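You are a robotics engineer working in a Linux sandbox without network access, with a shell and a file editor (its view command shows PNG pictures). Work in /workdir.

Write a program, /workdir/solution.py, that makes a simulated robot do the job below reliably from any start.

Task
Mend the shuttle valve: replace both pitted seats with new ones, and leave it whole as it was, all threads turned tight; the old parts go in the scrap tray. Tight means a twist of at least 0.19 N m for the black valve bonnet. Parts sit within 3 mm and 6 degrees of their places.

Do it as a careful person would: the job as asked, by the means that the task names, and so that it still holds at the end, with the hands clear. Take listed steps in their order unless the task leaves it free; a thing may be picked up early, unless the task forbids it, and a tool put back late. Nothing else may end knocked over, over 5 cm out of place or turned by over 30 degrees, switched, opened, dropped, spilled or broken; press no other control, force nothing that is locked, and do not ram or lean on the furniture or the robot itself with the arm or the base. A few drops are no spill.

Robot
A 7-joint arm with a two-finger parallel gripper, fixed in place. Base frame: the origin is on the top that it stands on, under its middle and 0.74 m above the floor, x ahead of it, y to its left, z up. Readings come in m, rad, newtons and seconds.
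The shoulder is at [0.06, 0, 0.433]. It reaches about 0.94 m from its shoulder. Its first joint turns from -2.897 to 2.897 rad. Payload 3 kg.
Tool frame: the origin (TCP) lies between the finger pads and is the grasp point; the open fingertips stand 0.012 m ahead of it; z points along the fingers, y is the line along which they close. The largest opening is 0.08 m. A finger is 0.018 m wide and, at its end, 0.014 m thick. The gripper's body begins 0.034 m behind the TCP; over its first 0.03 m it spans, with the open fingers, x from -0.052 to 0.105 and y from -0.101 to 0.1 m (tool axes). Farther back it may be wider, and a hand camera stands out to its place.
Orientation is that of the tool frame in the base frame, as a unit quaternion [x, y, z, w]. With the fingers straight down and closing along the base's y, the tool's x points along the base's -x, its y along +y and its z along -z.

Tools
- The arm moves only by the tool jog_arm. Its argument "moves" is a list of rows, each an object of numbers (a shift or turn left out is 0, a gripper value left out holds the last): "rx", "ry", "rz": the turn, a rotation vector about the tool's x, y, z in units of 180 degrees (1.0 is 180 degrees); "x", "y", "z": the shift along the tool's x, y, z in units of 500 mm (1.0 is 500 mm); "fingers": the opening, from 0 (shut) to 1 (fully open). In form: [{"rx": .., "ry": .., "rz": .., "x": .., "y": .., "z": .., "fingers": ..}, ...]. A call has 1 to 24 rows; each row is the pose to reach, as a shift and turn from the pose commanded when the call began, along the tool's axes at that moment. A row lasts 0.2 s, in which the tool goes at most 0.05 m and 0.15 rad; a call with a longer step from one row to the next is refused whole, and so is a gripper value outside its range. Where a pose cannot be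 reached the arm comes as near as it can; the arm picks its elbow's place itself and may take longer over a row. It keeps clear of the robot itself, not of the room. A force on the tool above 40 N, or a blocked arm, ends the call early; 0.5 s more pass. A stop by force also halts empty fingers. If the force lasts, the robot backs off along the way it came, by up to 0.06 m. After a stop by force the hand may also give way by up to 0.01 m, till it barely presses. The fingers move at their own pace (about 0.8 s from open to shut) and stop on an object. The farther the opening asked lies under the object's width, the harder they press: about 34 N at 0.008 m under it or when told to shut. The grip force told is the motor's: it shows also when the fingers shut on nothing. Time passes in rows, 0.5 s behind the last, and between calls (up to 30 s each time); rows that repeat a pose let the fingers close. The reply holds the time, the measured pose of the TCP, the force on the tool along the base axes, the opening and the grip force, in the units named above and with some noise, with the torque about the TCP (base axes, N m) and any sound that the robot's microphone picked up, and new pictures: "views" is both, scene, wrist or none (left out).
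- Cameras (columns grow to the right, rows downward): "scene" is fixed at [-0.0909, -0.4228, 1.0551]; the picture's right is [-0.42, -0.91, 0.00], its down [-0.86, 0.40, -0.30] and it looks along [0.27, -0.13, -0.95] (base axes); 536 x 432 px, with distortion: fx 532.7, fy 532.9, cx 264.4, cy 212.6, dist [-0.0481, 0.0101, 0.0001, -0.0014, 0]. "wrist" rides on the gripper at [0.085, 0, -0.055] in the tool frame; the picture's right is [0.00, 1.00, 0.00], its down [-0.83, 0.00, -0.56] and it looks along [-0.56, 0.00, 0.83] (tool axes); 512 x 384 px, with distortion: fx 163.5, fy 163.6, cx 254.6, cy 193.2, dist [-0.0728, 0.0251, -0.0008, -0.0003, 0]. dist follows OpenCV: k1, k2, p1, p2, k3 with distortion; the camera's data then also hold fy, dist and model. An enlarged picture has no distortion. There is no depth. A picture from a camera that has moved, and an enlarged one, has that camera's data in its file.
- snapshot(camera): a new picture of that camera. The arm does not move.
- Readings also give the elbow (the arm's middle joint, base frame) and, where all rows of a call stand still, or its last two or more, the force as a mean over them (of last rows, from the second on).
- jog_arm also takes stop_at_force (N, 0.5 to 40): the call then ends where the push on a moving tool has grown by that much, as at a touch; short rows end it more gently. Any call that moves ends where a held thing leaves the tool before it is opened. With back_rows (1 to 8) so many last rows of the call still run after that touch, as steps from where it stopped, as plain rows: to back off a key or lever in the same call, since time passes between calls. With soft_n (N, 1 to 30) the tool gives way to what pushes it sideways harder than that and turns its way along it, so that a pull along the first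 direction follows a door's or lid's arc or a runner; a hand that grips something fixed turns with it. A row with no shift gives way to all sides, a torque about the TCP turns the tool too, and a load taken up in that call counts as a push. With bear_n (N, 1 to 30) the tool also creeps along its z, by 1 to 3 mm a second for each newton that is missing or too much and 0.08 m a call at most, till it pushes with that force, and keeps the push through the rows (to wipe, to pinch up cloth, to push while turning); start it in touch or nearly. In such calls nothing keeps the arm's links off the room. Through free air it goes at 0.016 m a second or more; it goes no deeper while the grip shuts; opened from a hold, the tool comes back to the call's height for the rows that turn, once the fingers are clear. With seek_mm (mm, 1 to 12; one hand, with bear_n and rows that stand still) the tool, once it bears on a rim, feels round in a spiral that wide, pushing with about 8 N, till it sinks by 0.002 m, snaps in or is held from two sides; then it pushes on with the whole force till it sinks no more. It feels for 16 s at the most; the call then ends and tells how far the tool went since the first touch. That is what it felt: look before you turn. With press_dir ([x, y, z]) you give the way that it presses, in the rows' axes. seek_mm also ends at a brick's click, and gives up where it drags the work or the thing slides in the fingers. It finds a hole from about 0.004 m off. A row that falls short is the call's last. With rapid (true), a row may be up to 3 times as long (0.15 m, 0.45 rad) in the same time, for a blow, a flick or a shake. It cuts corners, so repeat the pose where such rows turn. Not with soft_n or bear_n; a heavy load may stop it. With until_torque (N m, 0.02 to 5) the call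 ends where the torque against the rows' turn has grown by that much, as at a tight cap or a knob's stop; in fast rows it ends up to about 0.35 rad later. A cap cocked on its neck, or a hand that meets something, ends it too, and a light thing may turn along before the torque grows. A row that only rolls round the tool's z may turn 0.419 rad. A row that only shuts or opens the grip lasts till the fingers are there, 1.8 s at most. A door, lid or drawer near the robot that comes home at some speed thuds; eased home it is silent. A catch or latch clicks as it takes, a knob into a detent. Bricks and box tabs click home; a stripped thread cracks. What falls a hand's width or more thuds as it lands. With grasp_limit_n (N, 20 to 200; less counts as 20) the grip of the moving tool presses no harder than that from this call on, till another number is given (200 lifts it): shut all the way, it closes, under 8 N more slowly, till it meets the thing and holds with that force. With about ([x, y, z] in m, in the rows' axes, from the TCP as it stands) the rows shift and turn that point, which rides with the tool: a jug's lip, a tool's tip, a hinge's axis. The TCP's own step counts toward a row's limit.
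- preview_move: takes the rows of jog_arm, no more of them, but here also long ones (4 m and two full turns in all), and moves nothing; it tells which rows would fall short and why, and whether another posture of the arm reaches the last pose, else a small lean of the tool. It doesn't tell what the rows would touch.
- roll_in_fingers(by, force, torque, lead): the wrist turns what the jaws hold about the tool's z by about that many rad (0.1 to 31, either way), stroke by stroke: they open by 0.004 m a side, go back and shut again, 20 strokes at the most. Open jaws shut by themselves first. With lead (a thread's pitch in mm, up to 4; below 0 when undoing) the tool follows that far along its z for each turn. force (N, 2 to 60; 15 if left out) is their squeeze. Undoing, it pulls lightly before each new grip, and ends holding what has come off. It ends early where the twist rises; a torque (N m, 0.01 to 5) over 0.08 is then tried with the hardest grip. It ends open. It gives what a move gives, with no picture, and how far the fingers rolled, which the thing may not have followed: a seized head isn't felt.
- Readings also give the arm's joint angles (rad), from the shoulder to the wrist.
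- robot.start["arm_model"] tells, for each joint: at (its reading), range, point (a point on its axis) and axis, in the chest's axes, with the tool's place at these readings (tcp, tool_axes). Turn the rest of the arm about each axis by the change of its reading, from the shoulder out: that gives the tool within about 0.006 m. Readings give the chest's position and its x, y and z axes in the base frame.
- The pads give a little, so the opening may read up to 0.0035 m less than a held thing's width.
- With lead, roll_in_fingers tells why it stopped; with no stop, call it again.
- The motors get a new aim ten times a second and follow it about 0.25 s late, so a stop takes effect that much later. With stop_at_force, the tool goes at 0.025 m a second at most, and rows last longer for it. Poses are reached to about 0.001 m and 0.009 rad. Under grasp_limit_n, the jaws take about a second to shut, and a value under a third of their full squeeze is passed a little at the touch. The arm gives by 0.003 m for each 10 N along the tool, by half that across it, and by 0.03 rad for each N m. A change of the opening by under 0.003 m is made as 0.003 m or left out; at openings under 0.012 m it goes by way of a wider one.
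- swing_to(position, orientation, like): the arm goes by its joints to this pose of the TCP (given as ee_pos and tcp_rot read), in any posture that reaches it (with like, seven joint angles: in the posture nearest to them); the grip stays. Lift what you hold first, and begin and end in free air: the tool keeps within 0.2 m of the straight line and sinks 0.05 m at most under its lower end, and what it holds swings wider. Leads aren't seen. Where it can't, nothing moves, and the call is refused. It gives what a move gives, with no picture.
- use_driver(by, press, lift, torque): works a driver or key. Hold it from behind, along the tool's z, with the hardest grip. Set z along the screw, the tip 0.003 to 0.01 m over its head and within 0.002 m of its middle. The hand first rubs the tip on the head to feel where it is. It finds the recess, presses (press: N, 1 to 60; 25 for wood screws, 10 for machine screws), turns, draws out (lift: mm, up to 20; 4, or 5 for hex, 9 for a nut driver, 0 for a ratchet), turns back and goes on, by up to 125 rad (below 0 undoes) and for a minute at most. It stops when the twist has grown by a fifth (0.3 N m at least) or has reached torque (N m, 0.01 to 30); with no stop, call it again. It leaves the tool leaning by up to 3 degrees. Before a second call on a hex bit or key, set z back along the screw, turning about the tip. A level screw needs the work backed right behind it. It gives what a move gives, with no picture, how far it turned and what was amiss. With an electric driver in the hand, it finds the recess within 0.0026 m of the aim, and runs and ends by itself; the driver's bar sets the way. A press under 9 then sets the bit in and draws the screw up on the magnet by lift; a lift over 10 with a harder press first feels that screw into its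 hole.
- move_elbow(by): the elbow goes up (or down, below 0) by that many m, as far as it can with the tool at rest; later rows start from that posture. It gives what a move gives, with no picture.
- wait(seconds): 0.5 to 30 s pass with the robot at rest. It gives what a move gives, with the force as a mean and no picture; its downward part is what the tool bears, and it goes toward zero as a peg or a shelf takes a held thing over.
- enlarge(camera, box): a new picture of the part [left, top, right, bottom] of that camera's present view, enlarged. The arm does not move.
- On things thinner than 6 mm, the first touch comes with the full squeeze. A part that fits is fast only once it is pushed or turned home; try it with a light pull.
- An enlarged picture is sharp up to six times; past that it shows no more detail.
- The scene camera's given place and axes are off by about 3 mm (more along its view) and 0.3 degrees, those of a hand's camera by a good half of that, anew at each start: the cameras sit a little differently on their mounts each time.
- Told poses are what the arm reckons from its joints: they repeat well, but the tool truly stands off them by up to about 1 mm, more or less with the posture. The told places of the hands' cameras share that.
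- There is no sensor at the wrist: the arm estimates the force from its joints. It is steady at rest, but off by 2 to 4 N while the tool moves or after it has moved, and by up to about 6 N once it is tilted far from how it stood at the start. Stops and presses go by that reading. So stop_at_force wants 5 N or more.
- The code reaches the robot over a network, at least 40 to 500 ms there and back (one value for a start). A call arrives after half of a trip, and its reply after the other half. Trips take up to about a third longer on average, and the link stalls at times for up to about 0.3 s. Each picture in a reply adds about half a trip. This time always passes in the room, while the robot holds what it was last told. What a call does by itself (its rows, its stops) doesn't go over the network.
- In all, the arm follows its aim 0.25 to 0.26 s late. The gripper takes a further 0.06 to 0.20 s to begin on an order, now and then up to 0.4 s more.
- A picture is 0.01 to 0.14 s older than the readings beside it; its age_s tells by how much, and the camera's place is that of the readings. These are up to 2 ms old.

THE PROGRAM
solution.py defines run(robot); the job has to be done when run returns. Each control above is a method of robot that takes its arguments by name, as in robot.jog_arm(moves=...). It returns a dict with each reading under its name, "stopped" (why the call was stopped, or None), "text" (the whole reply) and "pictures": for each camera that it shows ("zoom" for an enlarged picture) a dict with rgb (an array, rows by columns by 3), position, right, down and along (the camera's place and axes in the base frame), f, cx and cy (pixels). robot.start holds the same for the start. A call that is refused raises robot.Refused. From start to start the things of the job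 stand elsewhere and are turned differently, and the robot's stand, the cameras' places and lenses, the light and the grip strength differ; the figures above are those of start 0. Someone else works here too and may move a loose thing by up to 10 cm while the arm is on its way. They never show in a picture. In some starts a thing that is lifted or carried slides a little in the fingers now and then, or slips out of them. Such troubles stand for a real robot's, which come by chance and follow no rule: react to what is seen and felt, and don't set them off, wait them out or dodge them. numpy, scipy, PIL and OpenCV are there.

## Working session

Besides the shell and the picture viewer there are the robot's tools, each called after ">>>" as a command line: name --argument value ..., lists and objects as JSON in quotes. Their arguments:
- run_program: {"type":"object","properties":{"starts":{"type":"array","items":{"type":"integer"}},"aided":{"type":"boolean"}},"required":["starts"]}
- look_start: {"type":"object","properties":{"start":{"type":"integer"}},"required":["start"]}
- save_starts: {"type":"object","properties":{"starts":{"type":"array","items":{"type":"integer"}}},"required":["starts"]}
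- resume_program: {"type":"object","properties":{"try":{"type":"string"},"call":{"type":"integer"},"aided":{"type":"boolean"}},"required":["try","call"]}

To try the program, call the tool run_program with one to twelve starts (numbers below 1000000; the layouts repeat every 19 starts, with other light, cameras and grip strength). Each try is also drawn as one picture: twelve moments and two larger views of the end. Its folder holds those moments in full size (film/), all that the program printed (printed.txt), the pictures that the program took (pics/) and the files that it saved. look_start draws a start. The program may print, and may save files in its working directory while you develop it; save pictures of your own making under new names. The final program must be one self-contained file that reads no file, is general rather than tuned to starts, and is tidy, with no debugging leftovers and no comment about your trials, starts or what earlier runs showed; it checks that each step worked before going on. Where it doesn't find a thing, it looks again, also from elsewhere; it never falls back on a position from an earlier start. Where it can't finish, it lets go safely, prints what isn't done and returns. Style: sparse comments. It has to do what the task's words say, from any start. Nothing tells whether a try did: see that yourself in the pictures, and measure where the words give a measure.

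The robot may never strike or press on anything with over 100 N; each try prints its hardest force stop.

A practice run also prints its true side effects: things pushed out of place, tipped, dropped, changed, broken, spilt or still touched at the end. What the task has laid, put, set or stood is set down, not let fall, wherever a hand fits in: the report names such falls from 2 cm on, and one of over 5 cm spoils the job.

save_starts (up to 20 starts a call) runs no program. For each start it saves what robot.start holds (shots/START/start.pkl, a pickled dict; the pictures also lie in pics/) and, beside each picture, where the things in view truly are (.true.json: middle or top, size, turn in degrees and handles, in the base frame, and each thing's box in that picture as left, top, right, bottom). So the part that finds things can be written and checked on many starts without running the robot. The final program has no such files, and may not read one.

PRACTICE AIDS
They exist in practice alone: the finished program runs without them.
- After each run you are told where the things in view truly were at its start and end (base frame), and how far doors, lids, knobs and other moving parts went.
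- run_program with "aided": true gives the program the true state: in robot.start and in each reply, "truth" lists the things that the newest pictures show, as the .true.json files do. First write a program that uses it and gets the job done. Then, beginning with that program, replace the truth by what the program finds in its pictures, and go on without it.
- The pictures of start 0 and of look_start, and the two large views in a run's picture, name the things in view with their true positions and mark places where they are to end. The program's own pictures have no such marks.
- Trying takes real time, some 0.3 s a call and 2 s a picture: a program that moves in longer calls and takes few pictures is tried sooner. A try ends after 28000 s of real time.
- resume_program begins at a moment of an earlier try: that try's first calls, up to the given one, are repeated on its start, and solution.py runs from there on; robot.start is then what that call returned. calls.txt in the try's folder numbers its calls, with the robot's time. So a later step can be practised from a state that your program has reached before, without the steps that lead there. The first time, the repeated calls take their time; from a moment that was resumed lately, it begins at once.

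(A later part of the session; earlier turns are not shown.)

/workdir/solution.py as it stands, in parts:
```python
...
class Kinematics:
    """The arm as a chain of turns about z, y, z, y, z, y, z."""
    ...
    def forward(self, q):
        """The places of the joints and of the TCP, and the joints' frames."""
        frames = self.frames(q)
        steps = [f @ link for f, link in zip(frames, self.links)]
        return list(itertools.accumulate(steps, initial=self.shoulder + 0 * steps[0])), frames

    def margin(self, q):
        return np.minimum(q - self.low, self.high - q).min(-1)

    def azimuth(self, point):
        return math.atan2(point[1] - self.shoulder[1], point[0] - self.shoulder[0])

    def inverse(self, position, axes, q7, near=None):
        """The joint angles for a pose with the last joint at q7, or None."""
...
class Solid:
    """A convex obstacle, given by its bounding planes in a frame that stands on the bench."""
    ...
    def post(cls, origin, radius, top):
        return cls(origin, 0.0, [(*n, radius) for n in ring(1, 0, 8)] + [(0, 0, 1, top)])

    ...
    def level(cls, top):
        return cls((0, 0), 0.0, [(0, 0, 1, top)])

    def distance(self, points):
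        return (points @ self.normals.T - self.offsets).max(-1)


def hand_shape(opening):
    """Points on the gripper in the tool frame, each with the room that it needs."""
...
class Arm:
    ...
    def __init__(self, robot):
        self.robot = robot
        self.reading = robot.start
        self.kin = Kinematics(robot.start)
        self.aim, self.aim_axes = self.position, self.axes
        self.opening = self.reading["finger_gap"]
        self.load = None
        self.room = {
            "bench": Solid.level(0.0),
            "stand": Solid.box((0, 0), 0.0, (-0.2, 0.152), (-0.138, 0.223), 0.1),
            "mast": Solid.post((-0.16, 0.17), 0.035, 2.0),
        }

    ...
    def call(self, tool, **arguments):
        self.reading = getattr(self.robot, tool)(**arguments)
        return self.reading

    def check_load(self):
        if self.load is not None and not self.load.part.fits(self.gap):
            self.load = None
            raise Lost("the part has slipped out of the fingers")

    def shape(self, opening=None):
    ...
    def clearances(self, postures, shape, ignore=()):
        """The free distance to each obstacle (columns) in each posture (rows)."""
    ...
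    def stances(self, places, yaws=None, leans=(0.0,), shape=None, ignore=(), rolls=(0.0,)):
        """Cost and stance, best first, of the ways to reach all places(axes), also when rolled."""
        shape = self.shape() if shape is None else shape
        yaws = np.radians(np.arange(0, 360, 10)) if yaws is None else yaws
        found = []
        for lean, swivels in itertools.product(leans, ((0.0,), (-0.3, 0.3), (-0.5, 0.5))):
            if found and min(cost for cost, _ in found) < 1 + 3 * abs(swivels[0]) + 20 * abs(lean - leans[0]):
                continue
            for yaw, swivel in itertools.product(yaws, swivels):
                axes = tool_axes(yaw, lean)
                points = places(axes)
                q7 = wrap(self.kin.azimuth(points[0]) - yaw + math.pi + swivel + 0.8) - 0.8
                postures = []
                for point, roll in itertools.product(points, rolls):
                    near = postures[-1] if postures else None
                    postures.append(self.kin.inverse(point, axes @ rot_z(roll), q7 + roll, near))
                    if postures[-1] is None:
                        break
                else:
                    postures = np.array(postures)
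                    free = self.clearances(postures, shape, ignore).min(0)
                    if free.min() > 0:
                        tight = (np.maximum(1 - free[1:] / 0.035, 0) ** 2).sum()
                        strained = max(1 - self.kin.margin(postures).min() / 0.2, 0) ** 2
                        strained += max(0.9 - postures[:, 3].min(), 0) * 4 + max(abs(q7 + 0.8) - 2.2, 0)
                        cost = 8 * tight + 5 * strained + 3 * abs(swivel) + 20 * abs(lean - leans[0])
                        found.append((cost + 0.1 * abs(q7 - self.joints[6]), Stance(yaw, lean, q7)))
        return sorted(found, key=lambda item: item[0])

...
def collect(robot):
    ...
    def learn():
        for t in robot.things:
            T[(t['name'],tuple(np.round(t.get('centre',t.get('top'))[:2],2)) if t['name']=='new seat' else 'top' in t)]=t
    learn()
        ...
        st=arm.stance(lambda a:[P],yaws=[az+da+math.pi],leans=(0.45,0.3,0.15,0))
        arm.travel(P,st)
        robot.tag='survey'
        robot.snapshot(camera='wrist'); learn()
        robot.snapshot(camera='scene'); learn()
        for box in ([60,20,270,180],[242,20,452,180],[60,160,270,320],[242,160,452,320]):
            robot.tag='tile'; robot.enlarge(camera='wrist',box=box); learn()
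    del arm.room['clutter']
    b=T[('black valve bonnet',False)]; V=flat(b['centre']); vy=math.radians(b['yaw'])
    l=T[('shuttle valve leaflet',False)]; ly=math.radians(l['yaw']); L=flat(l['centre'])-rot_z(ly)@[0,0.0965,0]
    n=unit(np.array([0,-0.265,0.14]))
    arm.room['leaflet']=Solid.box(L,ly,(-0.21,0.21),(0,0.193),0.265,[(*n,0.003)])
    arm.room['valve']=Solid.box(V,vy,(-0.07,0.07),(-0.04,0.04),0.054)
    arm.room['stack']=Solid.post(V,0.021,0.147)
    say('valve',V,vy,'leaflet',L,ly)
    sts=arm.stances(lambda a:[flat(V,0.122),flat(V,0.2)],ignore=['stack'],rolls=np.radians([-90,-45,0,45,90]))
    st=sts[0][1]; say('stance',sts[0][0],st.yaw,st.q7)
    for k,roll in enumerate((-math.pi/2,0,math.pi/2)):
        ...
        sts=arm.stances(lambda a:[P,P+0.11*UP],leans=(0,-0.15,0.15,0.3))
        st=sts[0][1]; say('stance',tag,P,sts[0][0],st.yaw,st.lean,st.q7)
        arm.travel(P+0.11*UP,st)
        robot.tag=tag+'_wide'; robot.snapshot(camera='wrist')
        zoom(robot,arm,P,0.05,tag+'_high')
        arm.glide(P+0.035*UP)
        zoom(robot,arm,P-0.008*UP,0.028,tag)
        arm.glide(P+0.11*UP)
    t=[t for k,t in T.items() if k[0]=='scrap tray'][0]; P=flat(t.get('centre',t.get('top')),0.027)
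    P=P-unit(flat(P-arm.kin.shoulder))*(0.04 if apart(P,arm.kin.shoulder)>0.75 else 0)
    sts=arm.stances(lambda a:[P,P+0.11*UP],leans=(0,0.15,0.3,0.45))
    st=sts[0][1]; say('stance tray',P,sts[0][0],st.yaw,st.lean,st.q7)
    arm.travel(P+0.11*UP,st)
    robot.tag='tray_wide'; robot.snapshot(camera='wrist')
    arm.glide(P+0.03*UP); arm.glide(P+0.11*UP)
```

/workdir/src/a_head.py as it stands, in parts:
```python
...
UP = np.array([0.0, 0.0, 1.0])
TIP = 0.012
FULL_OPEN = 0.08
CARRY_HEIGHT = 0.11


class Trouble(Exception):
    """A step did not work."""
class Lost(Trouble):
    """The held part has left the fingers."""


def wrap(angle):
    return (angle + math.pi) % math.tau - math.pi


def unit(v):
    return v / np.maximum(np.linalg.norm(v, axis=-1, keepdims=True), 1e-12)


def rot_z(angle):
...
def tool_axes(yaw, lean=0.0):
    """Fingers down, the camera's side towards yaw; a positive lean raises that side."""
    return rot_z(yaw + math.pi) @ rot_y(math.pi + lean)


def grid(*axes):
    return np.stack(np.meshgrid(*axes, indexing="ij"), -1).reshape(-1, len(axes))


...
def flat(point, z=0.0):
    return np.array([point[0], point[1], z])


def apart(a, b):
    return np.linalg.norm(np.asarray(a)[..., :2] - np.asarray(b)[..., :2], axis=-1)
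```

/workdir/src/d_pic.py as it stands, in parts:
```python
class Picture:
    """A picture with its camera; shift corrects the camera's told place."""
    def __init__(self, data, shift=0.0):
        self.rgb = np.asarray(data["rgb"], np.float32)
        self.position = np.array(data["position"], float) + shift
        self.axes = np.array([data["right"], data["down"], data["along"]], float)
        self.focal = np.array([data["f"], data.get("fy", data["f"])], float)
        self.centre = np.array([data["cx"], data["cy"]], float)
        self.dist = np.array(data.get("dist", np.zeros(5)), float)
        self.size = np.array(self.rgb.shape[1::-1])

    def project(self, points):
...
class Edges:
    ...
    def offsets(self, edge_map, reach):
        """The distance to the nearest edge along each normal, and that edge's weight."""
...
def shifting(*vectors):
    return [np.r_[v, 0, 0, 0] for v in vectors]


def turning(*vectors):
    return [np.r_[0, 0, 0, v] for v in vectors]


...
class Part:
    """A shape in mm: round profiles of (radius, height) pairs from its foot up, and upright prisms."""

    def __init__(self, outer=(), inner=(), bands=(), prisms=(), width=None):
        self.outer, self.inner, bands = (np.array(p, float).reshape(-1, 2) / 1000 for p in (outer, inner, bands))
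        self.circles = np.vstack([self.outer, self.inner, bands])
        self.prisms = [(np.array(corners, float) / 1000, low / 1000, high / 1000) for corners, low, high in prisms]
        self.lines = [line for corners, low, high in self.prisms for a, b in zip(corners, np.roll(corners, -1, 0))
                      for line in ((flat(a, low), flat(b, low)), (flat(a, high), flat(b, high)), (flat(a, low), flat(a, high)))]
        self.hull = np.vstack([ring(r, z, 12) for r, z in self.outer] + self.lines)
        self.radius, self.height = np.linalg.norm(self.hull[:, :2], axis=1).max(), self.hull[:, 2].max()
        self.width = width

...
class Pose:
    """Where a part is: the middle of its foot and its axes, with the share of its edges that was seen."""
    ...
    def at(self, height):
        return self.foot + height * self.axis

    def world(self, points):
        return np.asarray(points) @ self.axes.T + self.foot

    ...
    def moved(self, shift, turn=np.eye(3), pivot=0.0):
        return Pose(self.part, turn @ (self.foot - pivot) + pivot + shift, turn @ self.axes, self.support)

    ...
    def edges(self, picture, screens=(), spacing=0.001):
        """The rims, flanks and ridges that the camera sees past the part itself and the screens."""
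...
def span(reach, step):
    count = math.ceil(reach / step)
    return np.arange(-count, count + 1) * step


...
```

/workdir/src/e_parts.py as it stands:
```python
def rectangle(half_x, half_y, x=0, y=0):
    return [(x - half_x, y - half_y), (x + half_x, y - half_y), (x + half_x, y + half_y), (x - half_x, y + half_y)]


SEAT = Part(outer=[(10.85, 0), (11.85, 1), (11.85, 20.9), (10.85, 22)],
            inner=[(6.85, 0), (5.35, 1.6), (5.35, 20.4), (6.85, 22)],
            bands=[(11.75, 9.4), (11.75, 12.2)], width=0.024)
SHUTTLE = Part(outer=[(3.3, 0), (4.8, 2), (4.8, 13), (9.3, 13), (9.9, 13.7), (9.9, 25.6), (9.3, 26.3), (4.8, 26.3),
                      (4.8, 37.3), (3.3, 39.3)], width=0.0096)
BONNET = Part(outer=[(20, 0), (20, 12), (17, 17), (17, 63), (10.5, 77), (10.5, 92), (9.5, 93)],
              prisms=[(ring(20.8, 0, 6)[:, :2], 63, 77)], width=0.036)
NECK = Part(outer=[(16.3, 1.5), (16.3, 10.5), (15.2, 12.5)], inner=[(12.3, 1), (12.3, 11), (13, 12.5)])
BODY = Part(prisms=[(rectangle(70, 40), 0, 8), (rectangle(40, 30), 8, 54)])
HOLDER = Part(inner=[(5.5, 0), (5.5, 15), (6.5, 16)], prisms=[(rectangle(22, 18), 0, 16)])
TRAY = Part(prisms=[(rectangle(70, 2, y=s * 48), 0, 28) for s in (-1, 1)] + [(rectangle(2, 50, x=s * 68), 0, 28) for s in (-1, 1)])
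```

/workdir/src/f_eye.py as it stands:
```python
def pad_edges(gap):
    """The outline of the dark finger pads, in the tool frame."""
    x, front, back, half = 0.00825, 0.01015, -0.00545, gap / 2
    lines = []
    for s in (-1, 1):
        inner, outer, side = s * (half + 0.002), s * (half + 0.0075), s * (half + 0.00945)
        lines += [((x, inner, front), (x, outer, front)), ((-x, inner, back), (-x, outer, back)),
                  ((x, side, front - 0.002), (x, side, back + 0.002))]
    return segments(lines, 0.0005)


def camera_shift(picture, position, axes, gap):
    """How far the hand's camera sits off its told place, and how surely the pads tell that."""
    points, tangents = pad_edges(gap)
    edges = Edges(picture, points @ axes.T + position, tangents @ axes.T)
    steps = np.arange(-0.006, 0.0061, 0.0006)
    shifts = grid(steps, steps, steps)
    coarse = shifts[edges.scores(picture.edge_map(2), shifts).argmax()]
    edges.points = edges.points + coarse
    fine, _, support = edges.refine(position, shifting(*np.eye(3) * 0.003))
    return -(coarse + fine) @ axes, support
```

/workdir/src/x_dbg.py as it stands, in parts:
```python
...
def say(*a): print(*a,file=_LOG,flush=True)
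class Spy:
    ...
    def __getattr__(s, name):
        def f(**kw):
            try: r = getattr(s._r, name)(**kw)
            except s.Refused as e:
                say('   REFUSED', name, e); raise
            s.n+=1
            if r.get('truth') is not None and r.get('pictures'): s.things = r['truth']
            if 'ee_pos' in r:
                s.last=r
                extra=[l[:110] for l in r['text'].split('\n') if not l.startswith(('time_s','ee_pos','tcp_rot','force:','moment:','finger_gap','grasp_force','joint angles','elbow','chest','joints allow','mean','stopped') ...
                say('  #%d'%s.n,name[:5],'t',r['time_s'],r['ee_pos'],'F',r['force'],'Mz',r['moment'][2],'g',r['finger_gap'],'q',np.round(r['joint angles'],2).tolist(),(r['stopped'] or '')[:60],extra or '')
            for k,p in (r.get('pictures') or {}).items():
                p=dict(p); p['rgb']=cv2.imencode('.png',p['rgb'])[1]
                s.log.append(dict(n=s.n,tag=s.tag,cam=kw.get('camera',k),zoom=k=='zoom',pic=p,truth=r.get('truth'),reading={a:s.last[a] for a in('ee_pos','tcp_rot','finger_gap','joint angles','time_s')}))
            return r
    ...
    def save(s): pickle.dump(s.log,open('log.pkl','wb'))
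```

```bash
cd /workdir && python - <<'E'
s=open('src/c_arm.py').read()
s=s.replace('''    def check_load(self):
        if self.load is not None and not self.load.part.fits(self.gap):
            self.load = None
            raise Lost("the part has slipped out of the fingers")
''','''    def holds(self, part):
        return -0.004 < self.gap - part.width < 0.0075

    def check_load(self):
        if self.load is not None and self.reading["stopped"]:
            self.stop = self.reading["stopped"]
            self.call("wait", seconds=0.5)
        if self.load is not None and not self.holds(self.load.part):
            self.load = None
            raise Lost("the part has slipped out of the fingers")

    @property
    def held(self):
        """The load's pose in the room."""
        return self.load.moved(self.position, self.axes)

    def hold(self, pose):
        self.load = pose.moved(-self.position).moved(0.0, self.axes.T)
''')
s=s.replace('''        self.load = None
        self.room''','''        self.load = self.stop = None
        self.room''')
s=s.replace('''        self.reading = getattr(self.robot, tool)(**arguments)
        return self.reading''','''        self.reading = getattr(self.robot, tool)(**arguments)
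        return self.reading''')
s=s.replace('''                    free = self.clearances(postures, shape, ignore).min(0)
                    if free.min() > 0:
                        tight = (np.maximum(1 - free[1:] / 0.035, 0) ** 2).sum()
''','''                    near, far = (self.clearances(postures, s, ignore).min(0)[1:] for s in (shape, shape[shape[:, 3] > 0.002]))
                    if min(near.min(), self.clearances(postures, shape, ignore)[:, 0].min()) > 0:
                        tight = np.maximum(1 - np.minimum(near / 0.008, far / 0.035), 0).max() ** 2
''')
open('src/c_arm.py','w').write(s)
E
cat > src/c_arm.py <<'E'
class Stance:
    """A way to hold the hand over a place: its yaw, lean and last joint."""

    def __init__(self, yaw, lean, q7):
        self.yaw, self.lean, self.q7 = yaw, lean, q7
        self.axes = tool_axes(yaw, lean)

    def turned(self, angle):
        return Stance(self.yaw + angle, self.lean, self.q7 - angle)


class Arm:
    """Moves the hand, and keeps it and the arm off the known obstacles."""

    def __init__(self, robot):
        self.robot = robot
        self.reading = robot.start
        self.kin = Kinematics(robot.start)
        self.aim, self.aim_axes = self.position, self.axes
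        self.opening = self.gap
        self.load = None
        self.room = {
            "bench": Solid.level(0.0),
            "stand": Solid.box((0, 0), 0.0, (-0.2, 0.152), (-0.138, 0.223), 0.1),
            "mast": Solid.post((-0.16, 0.17), 0.035, 2.0),
        }

    @property
    def position(self):
        return np.array(self.reading["ee_pos"], float)

    @property
    def axes(self):
        return Rotation.from_quat(self.reading["tcp_rot"]).as_matrix()

    @property
    def joints(self):
        return np.array(self.reading["joint angles"], float)

    @property
    def gap(self):
        return self.reading["finger_gap"]

    @property
    def held(self):
        """The load's pose in the room."""
        return self.load.moved(self.position, self.axes)

    def hold(self, pose):
        self.load = pose.moved(-self.position).moved(0.0, self.axes.T)

    def grips(self, part):
        return -0.004 < self.gap - part.width < 0.0075

    def call(self, tool, **arguments):
        self.reading = getattr(self.robot, tool)(**arguments)
        return self.reading

    def check_load(self):
        if self.load is None:
            return
        if self.reading["stopped"]:
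            self.call("wait", seconds=0.5)
        if not self.grips(self.load.part):
            where, self.load = self.held.middle, None
            raise Lost(where)

    def shape(self):
        if self.load is None:
            return hand_shape(self.opening)
        outline = self.load.outline()
        return np.vstack([hand_shape(self.gap), np.c_[outline, np.zeros(len(outline))]])

    def distances(self, postures, shape, ignore=()):
        """The free distance, by posture, point of the shape or the forearm, and obstacle."""
        places, frames = self.kin.forward(np.asarray(postures))
        hand = places[7][:, None] + shape[:, :3] @ frames[6].transpose(0, 2, 1)
        elbow, wrist, across = places[3], places[5], frames[4][..., 1]
        links = [elbow + t * (wrist - elbow) + s * across for t in (0, 0.3, 0.55, 0.8, 1) for s in (-0.05, 0, 0.05)]
        points = np.concatenate([hand, np.stack(links, 1)], 1)
        radii = np.r_[shape[:, 3], np.full(len(links), 0.068)]
        solids = [solid for name, solid in self.room.items() if name not in ignore]
        return np.stack([solid.distance(points) - radii for solid in solids], -1)

    def strain(self, postures, shape, ignore):
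        """How awkward these postures are; infinite where they touch something."""
        free = self.distances(postures, shape, ignore).min(0)
        if free.min() <= 0:
            return math.inf
        comfort = np.where(shape[:, 3] < 0.002, 0.008, 0.035)
        comfort = np.r_[comfort, np.full(len(free) - len(shape), 0.035)]
        tight = max(1 - (free[:, 1:].min(1) / comfort).min(), 0)
        limits = max(1 - self.kin.margin(postures).min() / 0.2, 0)
        stretched = max(0.9 - postures[:, 3].min(), 0)
        return 8 * tight ** 2 + 5 * limits ** 2 + 20 * stretched + 5 * max(abs(postures[0, 6] + 0.8) - 2.2, 0)

    def stances(self, points, shape, yaws=YAWS, leans=(0.0,), ignore=(), turns=(0.0,)):
        """Cost and stance, best first, of the ways to reach all points(axes), also when turned."""
        found = []
        for lean, swivels in itertools.product(leans, ((0.0,), (-0.3, 0.3), (-0.5, 0.5))):
            price = 3 * abs(swivels[0]) + 20 * abs(lean - leans[0])
            if found and min(cost for cost, _ in found) < price + 1:
                continue
            for yaw, swivel in itertools.product(yaws, swivels):
                places = points(tool_axes(yaw, lean))
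                stance = Stance(yaw, lean, wrap(self.kin.azimuth(places[0]) - yaw + math.pi + swivel + 0.8) - 0.8)
                postures = []
                for place, turned in itertools.product(places, map(stance.turned, turns)):
                    postures.append(self.kin.inverse(place, turned.axes, turned.q7, postures[-1] if postures else None))
                    if postures[-1] is None:
                        break
                else:
                    cost = price + self.strain(np.array(postures), shape, ignore) + 0.1 * abs(stance.q7 - self.joints[6])
                    found += [(cost, stance)] if cost < math.inf else []
        return sorted(found, key=lambda item: item[0])

    def stance(self, points, shape, **options):
        found = self.stances(points, shape, **options)
        if not found:
            raise Trouble("the hand cannot get there")
        return found[0][1]

    def route(self, goal):
        """Postures that lead to the goal by straight joint moves, clear of the room."""
        start, shape = self.joints, self.shape()
        ends = self.distances([start, goal], shape).min((0, 1))
        wanted = np.minimum(ends - 0.006, 0.035)
        wanted[0] = min(ends[0] - 0.02, CARRY_HEIGHT - 0.01)

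        def raised(q, z):
            places, frames = self.kin.forward(q)
            if places[7][2] > z - 0.02:
                return q
            outward = unit(flat(places[7] - self.kin.shoulder))
            for shift in (0, 0.04, -0.04, 0.08, -0.08, 0.12):
                via = self.kin.inverse(flat(places[7], z) + shift * outward, frames[6], q[6], q)
                if via is not None and self.kin.margin(via) > 0.06:
                    return via
            return q

        def clear(a, b):
            path = np.linspace(a, b, 3 + int(np.abs(b - a).max() / 0.04))
            return (self.distances(path, shape).min((0, 1)) >= wanted).all()

        for z in (0.0, 0.2, 0.25, 0.3, 0.36, 0.42):
            a, b = raised(start, z), raised(goal, z)
            for vias in ([], [a], [b], [a, b]) if z else ([],):
                legs = [start, *vias, goal]
                if all(clear(p, q) for p, q in zip(legs, legs[1:])):
                    pieces = [np.linspace(p, q, 2 + int(np.abs(q - p)[:6].max() / 1.1))[1:]
                              for p, q in zip(legs, legs[1:]) if np.abs(q - p).max() > 1e-6]
                    return np.vstack(pieces or [goal])
        raise Trouble("there is no clear way for the arm")

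    def travel(self, position, stance):
        goal = self.kin.inverse(position, stance.axes, stance.q7)
        if goal is None:
            raise Trouble("the place is out of reach")
        route = self.route(goal)
        for posture in route[:-1]:
            places, frames = self.kin.forward(posture)
            self.swing(places[7], frames[6], posture)
        self.swing(position, stance.axes, goal)

    def swing(self, position, axes, posture):
        try:
            self.call("swing_to", position=position.tolist(), like=posture.tolist(),
                      orientation=Rotation.from_matrix(axes).as_quat().tolist())
        except self.robot.Refused:
            for between in np.linspace(self.joints, posture, 5)[1:-1]:
                places, frames = self.kin.forward(between)
                self.glide(places[7], frames[6])
            self.glide(position, axes)
            return
        arrived = not self.reading["stopped"] and np.linalg.norm(self.position - position) < 0.005
        self.aim, self.aim_axes = (position, axes) if arrived else (self.position, self.axes)
        self.check_load()
        if not arrived:
            raise Trouble("the arm was held up on its way")

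    def play(self, path, **options):
        """Run rows of (position, axes, opening); tells whether they ran without a stop."""
        rows = []
        for position, axes, opening in path:
            shift = self.aim_axes.T @ (position - self.aim) / 0.5
            spin = Rotation.from_matrix(self.aim_axes.T @ axes).as_rotvec() / math.pi
            values = np.round(np.r_[shift, spin, opening / FULL_OPEN], 7).tolist()
            rows.append(dict(zip(("x", "y", "z", "rx", "ry", "rz", "fingers"), values)))
        origin, way = self.aim, unit(path[-1][0] - self.aim)
        reading = self.call("jog_arm", moves=rows, **options)
        stop, short = reading["stopped"], "out of reach" in reading["text"]
        self.aim, self.aim_axes, self.opening = path[-1]
        if stop and "row's line" in stop:
            self.aim = origin + way * (way @ (self.position - origin))
        elif stop or short:
            self.aim, self.aim_axes = self.position, self.axes
        self.check_load()
        if short:
            raise Trouble("the arm cannot follow")
        return not stop

    def move(self, position=None, axes=None, step=0.025, turn=0.14, rest=0, **options):
        """Go straight to a pose; tells whether it got there without a stop."""
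        position = self.aim if position is None else position
        shift = position - self.aim
        spin = Rotation.from_matrix((self.aim_axes if axes is None else axes) @ self.aim_axes.T).as_rotvec()
        count = max(1, math.ceil(np.linalg.norm(shift) / step), math.ceil(np.linalg.norm(spin) / turn))
        shares = np.r_[np.arange(1, count + 1) / count, np.ones(rest)]
        path = [(self.aim + s * shift, Rotation.from_rotvec(s * spin).as_matrix() @ self.aim_axes, self.opening)
                for s in shares]
        return all(self.play(path[i:i + 24], **options) for i in range(0, len(path), 24))

    def glide(self, position=None, axes=None, **options):
        if not self.move(position, axes, **options):
            raise Trouble("the hand has met something")

    def feel(self, position, force=6, **options):
        """Creep to a place; tells whether it was reached. A stop counts only if it comes again at once."""
        while not self.move(position, stop_at_force=force, **options):
            stopped_at = self.position
            self.glide(self.aim - 0.003 * unit(position - self.aim))
            if self.move(position, step=0.002, stop_at_force=force):
                return True
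            if np.linalg.norm(self.position - stopped_at) < 0.002:
                return False
        return True

    def fingers(self, opening, **options):
        self.play([(self.aim, self.aim_axes, opening)], **options)
E
python - <<'E'
s=open('/workdir/src/a_head.py').read()
s=s.replace('''CARRY_HEIGHT = 0.11
''','''CARRY_HEIGHT = 0.11
YAWS = np.radians(np.arange(0, 360, 10))
''').replace('''    """The held part has left the fingers."""
''','''    """The held part has left the fingers."""

    def __init__(self, where):
        super().__init__("a part slipped out of the fingers")
        self.where = where
''')
open('/workdir/src/a_head.py','w').write(s)
s=open('/workdir/src/e_parts.py').read()
s=s.replace("[:, :2], 63, 77)]","[:, :2], 63.8, 76.3)]")
open('/workdir/src/e_parts.py','w').write(s)
E
cat >> src/f_eye.py <<'E'


class Eyes:
    """The two cameras."""

    def __init__(self, robot, arm):
        self.robot, self.arm = robot, arm
        self.shift = np.zeros(3)
        self.scene, self.wrist = (Picture(robot.start["pictures"][name]) for name in ("scene", "wrist"))
        self.mount = (self.wrist.position - arm.position) @ arm.axes, self.wrist.axes @ arm.axes

    def view(self, camera):
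        """The camera as it stands now, with an earlier picture."""
        self.wrist.position = self.arm.position + self.arm.axes @ (self.mount[0] + self.shift)
        self.wrist.axes = self.mount[1] @ self.arm.axes.T
        return self.wrist if camera == "wrist" else self.scene

    def develop(self, data, camera):
        return Picture(data, self.arm.axes @ self.shift if camera == "wrist" else 0.0)

    def shot(self, camera):
        return self.develop(self.robot.snapshot(camera=camera)["pictures"][camera], camera)

    def zoom(self, point, radius, camera="wrist"):
        """An enlarged picture of a ball round the point."""
        view = self.view(camera)
        pixels = view.project(point + radius * unit(grid(*[(-1.0, 0.0, 1.0)] * 3)))
        low, high = pixels.min(0), pixels.max(0)
        size = view.size * np.clip(((high - low) / view.size).max(), 1 / 6, 0.9)
        corner = np.clip((low + high - size) / 2, 0, view.size - size)
        box = [int(round(v)) for v in (*corner, *(corner + size))]
        return self.develop(self.robot.enlarge(camera=camera, box=box)["pictures"]["zoom"], camera)

    def calibrate(self):
        """Find the hand camera's true place from the pads; tells whether they showed clearly."""
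        arm = self.arm
        picture = self.zoom(arm.position, 0.6 * (arm.gap / 2 + 0.02) + 0.005)
        shift, support = camera_shift(picture, arm.position, arm.axes, arm.gap)
        if support > 0.8:
            self.shift = self.shift + shift
        return support > 0.8

    def fingers(self):
        half = self.arm.gap * 500
        shape = Part(prisms=[(rectangle(9, 8, y=s * (half + 8)), -40, 11) for s in (-1, 1)])
        return Pose(shape, self.arm.position, self.arm.axes)
E
cat > src/h_job.py <<'E'
class Thing:
    """A loose part and where it was last seen."""

    def __init__(self, name, part, finish):
        self.name, self.part, self.finish, self.pose = name, part, finish, None


class Job:
    def __init__(self, robot):
        self.arm = Arm(robot)
        self.eyes = Eyes(robot, self.arm)
        self.bonnet = Thing("bonnet", BONNET, "black")
        self.shuttle = Thing("shuttle", SHUTTLE, "brass")
        self.old = [Thing(f"old {level} seat", SEAT, "rust") for level in ("upper", "lower")]
        self.new = [Thing(f"new {level} seat", SEAT, "steel") for level in ("lower", "upper")]
        self.things = [self.bonnet, self.shuttle, *self.old, *self.new]
        self.body = self.neck = self.holder = self.tray = self.leaflet = None

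    def note(self, thing, pose):
        thing.pose = pose
        self.arm.room.pop(thing.name, None)
        if pose is not None:
            outline = pose.outline()
            self.arm.room[thing.name] = Solid.post(pose.middle, apart(outline, pose.middle).max(), outline[:, 2].max())

    def screens(self, pose):
        """What may hide a part at that pose."""
        poses = [self.body, self.neck, self.holder, self.tray] + [thing.pose for thing in self.things]
        near = [p for p in poses if p is not None and apart(p.foot, pose.foot) < 0.13
                and not (p.part is pose.part and np.linalg.norm(p.middle - pose.middle) < 0.015)]
        return near + [self.eyes.fingers()] + ([self.arm.held] if self.arm.load else [])

    def sight(self, pose, reach=0.004):
        """Look at a part that should stand near that pose; gives its pose or None."""
        part = pose.part
        picture = self.eyes.zoom(pose.middle, max(part.radius, part.height / 2.2) + reach + 0.006)
        turns = np.radians(np.arange(-30, 30, 6)) if part is BONNET else [0.0]
        freedoms = shifting(*np.diag([0.003, 0.003, 0.0005])) + turning(0.05 * UP)
        found = match(picture, [pose.moved(0.0, rot_z(a), pose.foot) for a in turns], reach, freedoms, self.screens(pose))
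        return found if found.support > part.enough else None

    def look_at_load(self):
        """Measure how the held part sits in the fingers."""
        arm = self.arm
        pose, (x, y, z) = arm.held, arm.axes.T
        picture = self.eyes.zoom(pose.middle + 0.003 * z, max(pose.part.radius, pose.part.height / 2.2) + 0.012)
        guesses = [pose.moved(0.0, Rotation.from_rotvec(a * y).as_matrix(), arm.position) for a in span(0.3, 0.1)]
        freedoms = shifting(0.001 * x, 0.0004 * y, 0.002 * z) + turning(0.03 * y, 0.005 * x)
        found = match(picture, guesses, (0.004, 0.01), freedoms, [self.eyes.fingers()], ways=(x, z))
        if found.support > pose.part.enough:
            arm.hold(found)

    def above(self, point, foot):
        """The point, raised till that foot is clear of all that stands about."""
        top = self.arm.room["stack"].offsets[-1] if "stack" in self.arm.room else 0.0
        return point + max(CARRY_HEIGHT - foot[2], 0.065) * UP

    def inside_valve(self, pose):
        return apart(pose.foot, self.neck.foot) < 0.006

    def pick(self, thing, grip):
        """Grip a standing thing at that height over its foot and lift it."""
        arm, opening = self.arm, thing.part.width + 0.022
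        for _ in range(4):
            if thing.pose is None:
                self.search(thing)
            pose = thing.pose
            point, hover = pose.at(grip), self.above(pose.at(grip), pose.foot)
            yaws = pose.yaw + np.radians(np.arange(0, 360, 60)) if thing.part is BONNET else YAWS
            stance = arm.stance(lambda axes: [point, hover], hand_shape(opening), yaws=yaws,
                                leans=(0, -0.15, 0.15, 0.3), ignore=[thing.name])
            arm.fingers(opening)
            arm.travel(hover, stance)
            pose = self.sight(pose, 0.015)
            if pose is not None:
                arm.glide(pose.top + 0.03 * UP)
                pose = self.sight(pose)
            if pose is not None:
                turn = wrap(6 * (pose.yaw - stance.yaw)) / 6 if thing.part is BONNET else 0.0
                arm.glide(pose.top + (TIP + 0.006) * UP, stance.turned(turn).axes)
                if arm.feel(arm.aim + flat(pose.at(grip) - arm.position, pose.at(grip)[2] - arm.aim[2])):
                    arm.fingers(0.0)
                    if arm.grips(thing.part):
                        self.lift(thing, pose)
                        return
                    arm.fingers(opening)
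            arm.glide(flat(arm.aim, hover[2]))
            self.note(thing, None)
        raise Trouble(f"the {thing.name} could not be picked up")

    def lift(self, thing, pose):
        arm = self.arm
        across = arm.axes[:, 1]
        arm.hold(pose.moved(across * (across @ (arm.position - pose.middle))))
        self.note(thing, None)
        clear = self.above(arm.aim, pose.foot)
        if not arm.feel(arm.aim + 0.015 * UP, force=12):
            raise Trouble(f"the {thing.name} is stuck")
        arm.glide(clear, step=0.012)

    def upright_stances(self, foot, leans=(0.0,), ignore=(), **options):
        """The ways to hold the load upright with its foot there, or leaning on by the given leans."""
        load = self.arm.load
        lean = math.atan2(-load.axis[0], -load.axis[2])
        lean = lean if abs(lean) > 0.02 else 0.0

        def points(axes):
            point = foot - axes @ load.foot
            return [point, self.above(point, foot)]

        return self.arm.stances(points, hand_shape(load.part.width + 0.016), leans=[lean + more for more in leans],
                                ignore=ignore, **options)

    def carry(self, foot, stance):
        self.arm.travel(self.above(foot - stance.axes @ self.arm.load.foot, foot), stance)

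    def lower(self, foot, rim):
        """Bring the load's foot down past the rim's height to that point; tells whether it got there."""
        arm = self.arm
        arm.glide(arm.aim + flat(foot, rim + 0.012) - arm.held.foot, step=0.012)
        depth = arm.held.outline()[:, 2].min() - foot[2] + 0.0007
        arm.feel(arm.aim + flat(foot - arm.held.foot, -depth), step=0.004)
        return arm.held.outline()[:, 2].min() < foot[2] + 0.0025

    def let_go(self, thing, foot):
        """Open, rise, and look whether the thing stands there."""
        arm = self.arm
        pose = Pose(thing.part, foot, rot_z(arm.held.yaw))
        arm.load = None
        arm.fingers(thing.part.width + 0.016)
        arm.glide(flat(arm.aim, pose.top[2] + 0.035), step=0.012)
        self.note(thing, self.sight(pose, 0.008))
        arm.glide(self.above(flat(arm.aim, pose.top[2]), foot))
        return thing.pose is not None

    def insert(self, thing, base, depth):
        """Put the held thing on or into the base, with its foot that far under the base's top."""
        arm = self.arm
        foot = base.top - depth * UP
        for attempt in range(6):
            found = self.upright_stances(foot, ignore=[t.name for t in self.things if t.pose is base])
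            if not found:
                raise Trouble(f"the {thing.name} cannot be brought to its place")
            stance = found[0][1]
            self.carry(foot, stance)
            arm.glide(arm.aim + base.top + 0.03 * UP - arm.held.foot)
            self.look_at_load()
            if arm.held.tilt > 0.035:
                continue
            seen = self.sight(base)
            aim = flat(seen.foot if seen else foot, foot[2])
            if self.lower(aim, base.top[2]):
                return aim
            arm.glide(arm.aim + 0.03 * UP, step=0.012)
        raise Trouble(f"the {thing.name} would not go into its place")

    def move_in(self, thing, grip, base, depth):
        for _ in range(4):
            try:
                self.pick(thing, grip)
                if self.let_go(thing, self.insert(thing, base, depth)):
                    return
            except Lost as lost:
                self.recover(lost)
        raise Trouble(f"the {thing.name} is not in its place")

    def recover(self, lost):
        self.arm.glide(flat(self.arm.aim, max(self.arm.aim[2], 0.2)))

    def note_tray(self, pose):
        self.tray = pose
        for i, (corners, _, top) in enumerate(TRAY.prisms):
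            self.arm.room[f"tray wall {i}"] = Solid.box(pose.foot, pose.yaw, *np.sort(corners, 0)[[0, -1]].T, top)

    def tray_spot(self):
        taken = [thing.pose.middle for thing in self.things if thing.pose is not None]
        options = []
        for local in grid((-0.038, 0.0, 0.038), (-0.018, 0.0, 0.018), (0.004,)):
            foot = self.tray.world(local)
            if min(apart(taken, foot)) > 0.034:
                found = self.upright_stances(foot, leans=(0, 0.15, 0.3, 0.45), yaws=self.tray.yaw + YAWS[::3])
                options += [(cost + 20 * abs(stance.lean) + 20 * abs(local[1]) - 10 * abs(local[0]), local, stance)
                            for cost, stance in found[:1]]
        if not options:
            raise Trouble("there is no room in the tray")
        return min(options, key=lambda option: option[0])[1:]

    def scrap(self, thing, grip):
        arm = self.arm
        for _ in range(4):
            try:
                self.pick(thing, grip)
                for _ in range(3):
                    local, stance = self.tray_spot()
                    planned = self.tray
                    self.carry(planned.world(local), stance)
                    self.look_at_load()
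                    self.find_tray()
                    if apart(self.tray.world(local), planned.world(local)) < 0.008 and abs(wrap(2 * (self.tray.yaw - planned.yaw))) < 0.2:
                        break
                foot = self.tray.world(local)
                if not self.lower(foot, self.tray.top[2]):
                    raise Trouble("something is in the way in the tray")
                if self.let_go(thing, foot):
                    return
            except Lost as lost:
                self.recover(lost)
        raise Trouble(f"the {thing.name} is not in the tray")

    def find_tray(self):
        seen = self.sight(self.tray, 0.015)
        if seen is None:
            seen = self.search_tray()
        self.note_tray(seen)

    def valve_stance(self):
        """The middle of a half turn that the hand can make on the bonnet."""
        point = self.neck.foot + BONNET_GRIP * UP
        return self.arm.stance(lambda axes: [point, point + 0.075 * UP], hand_shape(0.058), turns=(0, -1.6, -0.8, 0.8, 1.6),
                               yaws=self.bonnet.pose.yaw + np.radians(np.arange(0, 360, 60)) + math.pi / 2 if self.bonnet.pose else YAWS,
                               ignore=[thing.name for thing in self.things])

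    def centre_on_bonnet(self, middle):
        """Look at the bonnet from both ends of the half turn; gives the grip's place for each yaw."""
        arm, feet = self.arm, []
        arm.fingers(0.058)
        for side in (1, -1):
            pose = self.bonnet.pose
            arm.travel(pose.top + 0.04 * UP, middle.turned(side * math.pi / 2))
            pose = self.sight(pose, 0.008)
            if pose is None:
                raise Trouble("the bonnet is not seen on the valve")
            self.note(self.bonnet, pose)
            feet.append(pose.foot)
        middle = middle.turned(wrap(6 * (pose.yaw - middle.yaw + math.pi / 2)) / 6)
        centre, offset = (feet[0] + feet[1]) / 2, flat(feet[0] - feet[1]) / 2

        def place(turn, rise):
            point = centre + rot_z(turn - math.pi / 2) @ offset + (BONNET_GRIP + rise) * UP
            return point, middle.turned(turn).axes

        return place

    def stroke(self, place, start, end, rise, **options):
        """Turn the gripped bonnet, following its thread; tells whether that went without a stop."""
        turns = np.linspace(start, end, 2 + int(abs(end - start) / 0.14))[1:]
        return self.arm.play([(*place(t, rise + (t - start) * PITCH / math.tau), 0.0) for t in turns], **options)

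    def regrip(self, place, start, end, rise, **options):
        arm = self.arm
        path = [(arm.aim, arm.aim_axes, 0.054)]
        path += [(arm.aim, rot_z(t) @ arm.aim_axes, 0.054) for t in np.linspace(0, end - start, 10)[1:]]
        path += [(*place(end, rise), opening) for opening in (0.054, 0.054, 0.0)]
        if not arm.play(path, **options) or not arm.grips(BONNET):
            raise Trouble("the fingers do not hold the bonnet")

    def unscrew(self):
        arm, half = self.arm, math.pi / 2
        place = self.centre_on_bonnet(self.valve_stance())
        point, axes = place(-half, 0.0)
        arm.glide(point + 0.025 * UP, axes)
        if not arm.feel(point):
            raise Trouble("the fingers do not pass the bonnet")
        arm.fingers(0.0)
        for count in range(1, 15):
            if not arm.grips(BONNET) or not self.stroke(place, -half, half, min((count - 1) * PITCH / 2, THREAD)):
                raise Trouble("the bonnet does not turn")
            rise = min(count * PITCH / 2, THREAD)
            if rise == THREAD and arm.move(arm.aim + 0.008 * UP, step=0.001, stop_at_force=9):
                pose = self.bonnet.pose
                self.lift(self.bonnet, Pose(BONNET, flat(place(half, 0)[0], arm.position[2] - BONNET_GRIP), pose.axes))
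                return
            arm.glide(*place(half, rise)) if rise == THREAD else None
            self.regrip(place, half, -half, rise)
        raise Trouble("the bonnet does not come off")

    def park(self):
        for foot in self.free_spots():
            found = self.upright_stances(foot)
            if found:
                self.carry(foot, found[0][1])
                self.look_at_load()
                if self.lower(foot, 0.01) and self.let_go(self.bonnet, foot):
                    return
        raise Trouble("there is no place for the bonnet")

    def close(self):
        arm, half = self.arm, math.pi / 2
        self.pick(self.bonnet, BONNET_GRIP)
        middle = self.valve_stance()
        foot = self.neck.foot + THREAD * UP
        stance = middle.turned(half)
        arm.travel(foot + (BONNET_GRIP + 0.08) * UP, stance)
        self.look_at_load()
        seen = self.sight(self.neck)
        foot = flat(seen.foot if seen else foot, foot[2])
        if not self.lower(foot, self.new[1].pose.top[2]):
            raise Trouble("the bonnet does not go on")
        self.let_go(self.bonnet, foot)
        place = self.centre_on_bonnet(middle)
        point, axes = place(half, 0.0)
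        arm.travel(point + 0.06 * UP, middle.turned(half))
        arm.glide(point + 0.025 * UP, axes)
        if not arm.feel(point):
            raise Trouble("the fingers do not pass the bonnet")
        arm.fingers(0.0, grasp_limit_n=22)
        for count in range(14):
            rise = -min(count * PITCH / 2, THREAD)
            if count:
                self.regrip(place, -half, half, rise)
            if not self.stroke(place, half, -half, rise, until_torque=0.45):
                arm.move(axes=rot_z(-0.1) @ arm.aim_axes, turn=0.012, rest=2)
                say("tight?", arm.reading["moment"], arm.gap)
                break
        arm.fingers(0.058, grasp_limit_n=200)
        arm.glide(arm.aim + 0.07 * UP)
        self.note(self.bonnet, self.sight(Pose(BONNET, self.neck.foot, rot_z(0.0))))

    def mend(self):
        self.survey()
        self.unscrew()
        self.park()
        self.scrap(self.old[0], 0.016)
        self.move_in(self.shuttle, SHUTTLE.height, self.holder, 0.013)
        self.scrap(self.old[1], SEAT_TOP_GRIP)
        self.move_in(self.new[0], SEAT_TOP_GRIP, self.neck, 0.0085)
        self.move_in(self.shuttle, SHUTTLE.height, self.new[0].pose, 0.013)
        self.move_in(self.new[1], 0.016, self.shuttle.pose, 0.013)
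        self.close()
E
cat >> src/e_parts.py <<'E'

BONNET_GRIP, SEAT_TOP_GRIP = 0.068, 0.0228
PITCH, THREAD = 0.0015, 0.006
E
sed -i 's/prisms=(), width=None):/prisms=(), width=None, enough=0.4):/; s/        self.width = width$/        self.width, self.enough = width, enough/' src/d_pic.py
cat > src/x_aided.py <<'E'
def _truth(job,name): return [t for t in job.arm.robot.things if name in t['name']]
def _ctr(t): return np.array(t.get('centre',t.get('top')))
def _survey(self):
    arm=self.arm; robot=arm.robot; T={}
    def learn():
        for t in robot.things: T[(t['name'],tuple(np.round(_ctr(t)[:2],2)) if t['name']=='new seat' else 'top' in t)]=t
    learn()
    sc=robot.start['pictures']['scene']; C=sc['position']-sc['along']*sc['position'][2]/sc['along'][2]
    arm.room['clutter']=Solid.level(0.27)
    az=arm.kin.azimuth(C); r=np.clip(apart(C,arm.kin.shoulder),0.4,0.62); ok=False
    robot.tag='survey'
    for da in (-0.25,0.25):
        P=flat(arm.kin.shoulder,0.40)+r*np.array([math.cos(az+da),math.sin(az+da),0])
        arm.travel(P,arm.stance(lambda a:[P],arm.shape(),yaws=[az+da+math.pi],leans=(0.45,0.3,0.15,0)))
        if not ok: robot.tag='fingers'; ok=self.eyes.calibrate(); say('calibrated',ok,self.eyes.shift*1e3)
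        robot.tag='survey'
        robot.snapshot(camera='wrist'); learn()
        robot.snapshot(camera='scene'); learn()
    robot.tag=''
    del arm.room['clutter']
    b=T[('black valve bonnet',False)]; V=flat(b['centre']); vy=math.radians(b['yaw'])
    l=T[('shuttle valve leaflet',False)]; ly=math.radians(l['yaw']); L=flat(l['centre'])-rot_z(ly)@[0,0.0965,0]
    arm.room['leaflet']=Solid.box(L,ly,(-0.21,0.21),(0,0.193),0.265,[(*unit(np.array([0,-0.265,0.14])),0.003)])
    arm.room['valve']=Solid.box(V,vy,(-0.07,0.07),(-0.04,0.04),0.054)
    arm.room['neck']=Solid.post(V,0.0163,0.0665)
    self.body=Pose(BODY,V,rot_z(vy)); self.neck=Pose(NECK,V+.054*UP,rot_z(vy)); self.holder=Pose(HOLDER,self.body.world([-.18,-.01,0]),rot_z(vy))
    arm.room['holder']=Solid.box(self.holder.foot,vy,(-.022,.022),(-.018,.018),.02)
    self.note(self.bonnet,Pose(BONNET,V+.054*UP,rot_z(vy)))
    for th,z in((self.old[0],.093),(self.shuttle,.067),(self.old[1],.058)): self.note(th,Pose(th.part,V+z*UP))
    for th,t in zip(self.new,[t for k,t in T.items() if k[0]=='new seat']): self.note(th,Pose(SEAT,flat(t['centre'])))
    t=[t for k,t in T.items() if k[0]=='scrap tray'][0]; say(t)
    self.note_tray(Pose(TRAY,flat(_ctr(t)),rot_z(math.radians(t['yaw']))))
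def _search(self,thing):
    robot=self.arm.robot; robot.tag='search'; say('SEARCH',thing.name); print('search',thing.name)
    c=[]
    for cam in('wrist','scene'):
        robot.snapshot(camera=cam)
        c+=_truth(self,{'steel':'new seat','rust':'pitted','brass':'shuttle','black':'black'}[thing.finish])
    robot.tag=''
    c=[t for t in c if 'leaflet' not in t['name'] and all(o.pose is None or o.finish!=thing.finish or np.linalg.norm(o.pose.middle-_ctr(t))>.012 for o in self.things)]
    say(c)
    if not c or c[0].get('tilt',0)>10: raise Trouble('search: %s'%c[:1])
    self.note(thing,Pose(thing.part,_ctr(c[0])-UP*(.045 if thing.part is BONNET else thing.part.height/2),rot_z(math.radians(c[0]['yaw']))))
def _search_tray(self):
    robot=self.arm.robot; robot.tag='search'; say('SEARCH tray'); print('search tray'); robot.snapshot(camera='wrist'); robot.tag=''
    t=_truth(self,'scrap tray')[0]; return Pose(TRAY,flat(_ctr(t)),rot_z(math.radians(t['yaw'])))
def _free_spots(self):
    from scipy.spatial import Delaunay
    L=self.arm.room['leaflet']
    P=[t.pose.foot for t in self.new]+[self.body.foot,self.holder.foot,self.tray.foot,np.zeros(3)]
    hull=Delaunay(np.array(P)[:,:2]); g=grid(span(.9,.02),span(.9,.02),[0.]); g=g[hull.find_simplex(g[:,:2])>=0]
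    free=np.min([s.distance(g+.01*UP) for n,s in self.arm.room.items() if n!='bench'],0)
    r=apart(g,self.arm.kin.shoulder); sc=np.minimum(free,.13)-.1*apart(g,self.body.foot)-np.maximum(.36-r,0)-np.maximum(r-.68,0)
    say('park',g[sc.argmax()],free[sc.argmax()])
    return g[np.argsort(-sc)[:40:8]]
Job.survey=_survey; Job.search=_search; Job.search_tray=_search_tray; Job.free_spots=_free_spots
E
cat > src/x_run.py <<'E'
_NAMES={id(v):k for k,v in list(globals().items()) if isinstance(v,Part)}
_match=match; _SPY=[]
def match(picture,guesses,reach,freedoms,screens=(),**k):
    r=_match(picture,guesses,reach,freedoms,screens,**k); g=guesses[len(guesses)//2]
    say('     match',_NAMES.get(id(g.part)),'sup %.2f'%r.support,'foot',(r.foot*1e3).round(1).tolist(),'d',((r.foot-g.foot)*1e3).round(1).tolist(),'tilt %.1f yaw %.1f'%(math.degrees(r.tilt),math.degrees(r.yaw)))
    if _SPY and _SPY[0].log: _SPY[0].log[-1].setdefault('fits',[]).append(dict(part=_NAMES.get(id(g.part)),foot=r.foot,axes=r.axes,support=r.support,guess=(g.foot,g.axes),cam=picture.position,pts=r.edges(picture,screens).points,screens=[(_NAMES.get(id(s.part)),s.foot,s.axes) for s in screens]))
    return r
def _wrap(cls,name):
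    f=getattr(cls,name)
    def g(self,*a,**k):
        say('==',name,*[getattr(x,'name','') for x in a])
        try: return f(self,*a,**k)
        except Trouble as e:
            if not getattr(e,'told',0): say('!!',name,e); print('!!',name,*[getattr(x,'name','') for x in a],e,'t',_SPY[0].last['time_s'],'#',_SPY[0].n); e.told=1
            raise
    setattr(cls,name,g)
for _n in 'pick insert let_go lower scrap unscrew park close'.split(): _wrap(Job,_n)
def run(robot):
    robot=Spy(robot); _SPY[:]=[robot]
    try: Job(robot).mend(); print('done t',robot.last['time_s'])
    except Trouble as e: print('FAILED',e)
    finally: robot.save()
E
cat > build.sh <<'E'
#!/bin/bash
# build.sh aided | debug | final
cd /workdir
case $1 in
 aided) L="src/[a-w]_*.py src/x_dbg.py src/x_aided.py src/x_run.py";;
 debug) L="src/[a-w]_*.py src/x_dbg.py src/x_run.py";;
 final) L="src/[a-w]_*.py";;
esac
python - $L <<'P'
import sys
open('solution.py','w').write('\n\n\n'.join(open(f).read().strip('\n') for f in sys.argv[1:])+'\n')
P
python -c "import solution"
E
chmod +x build.sh; ./build.sh aided; python - <<'E'
import json,glob
d=json.load(open(glob.glob('/workdir/shots/0/pics/*scene.true.json')[0])); print(d)
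E
```

```text
{'time_s': 0.0, 'things': [{'name': 'new seat', 'centre': [0.02, -0.413, 0.011], 'size': [0.024, 0.024, 0.022], 'yaw': -48.0, 'tilt': 0, 'foot_top_z': [0.0, 0.022], 'box': [229, 323, 242, 337]}, {'name': 'new seat', 'centre': [0.147, -0.275, 0.011], 'size': [0.024, 0.024, 0.022], 'yaw': 82.0, 'tilt': 0, 'foot_top_z': [0.0, 0.022], 'box': [138, 294, 152, 307]}, {'name': 'black valve bonnet', 'centre': [0.145, -0.69, 0.099], 'size': [0.042, 0.04, 0.089], 'yaw': -90.0, 'tilt': 0, 'foot_top_z': [0.054, 0.143], 'box': [326, 186, 352, 219]}, {'name': 'red bonnet cap', 'centre': [0.145, -0.69, 0.139], 'size': [0.021, 0.021, 0.016], 'yaw': -90.0, 'tilt': 0, 'foot_top_z': [0.131, 0.147], 'box': [336, 188, 348, 202]}, {'name': 'scrap tray', 'top': [0.287, -0.236, 0.004], 'size': [0.132, 0.092], 'yaw': -125.0}]}
```

>>> run_program --starts '[0]' --aided true

```text
start 0: the program ran to its end; ended at 198 s after 85 calls; force stops 0; side effects: none; picture: runs/016_start0/film.png
truly, at the start (base frame, m): new seat middle [0.02, -0.413, 0.011], turned -48.0 degrees; new seat middle [0.147, -0.275, 0.011], turned 82.0 degrees; black valve bonnet middle [0.145, -0.69, 0.099], turned -90.0 degrees; red bonnet cap middle [0.145, -0.69, 0.139], turned -90.0 degrees; scrap tray top [0.287, -0.236, 0.004], turned -125.0 degrees
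truly, at the end (base frame, m): new seat middle [0.02, -0.413, 0.011], turned -48.0 degrees; brass shuttle middle [0.207, -0.566, 0.01], turned -68.0 degrees; new seat middle [0.147, -0.275, 0.011], turned 82.0 degrees; black valve bonnet middle [0.198, -0.379, 0.044], turned 90.0 degrees; red bonnet cap middle [0.198, -0.379, 0.085], turned 90.0 degrees; pitted seat middle [0.145, -0.691, 0.069], turned -90.0 degrees; shuttle valve leaflet middle [0.489, -0.419, 0.133], turned -90.0 degrees; scrap tray middle [0.287, -0.236, 0.014], turned -125.0 degrees
!! insert shuttle   a part slipped out of the fingers t 195.6 # 82
search shuttle
!! pick shuttle  search: [{'name': 'brass shuttle', 'centre': [0.207, -0.566, 0.01], 'size': [0.02, 0.02, 0.039], 'yaw': -68.0, 'tilt': 90, 'foot_top_z': [-0.003, 0.024]}] t 196.9 # 85
FAILED search: [{'name': 'brass shuttle', 'centre': [0.207, -0.566, 0.01], 'size': [0.02, 0.02, 0.039], 'yaw': -68.0, 'tilt': 90, 'foot_top_z': [-0.003, 0.024]}]
```

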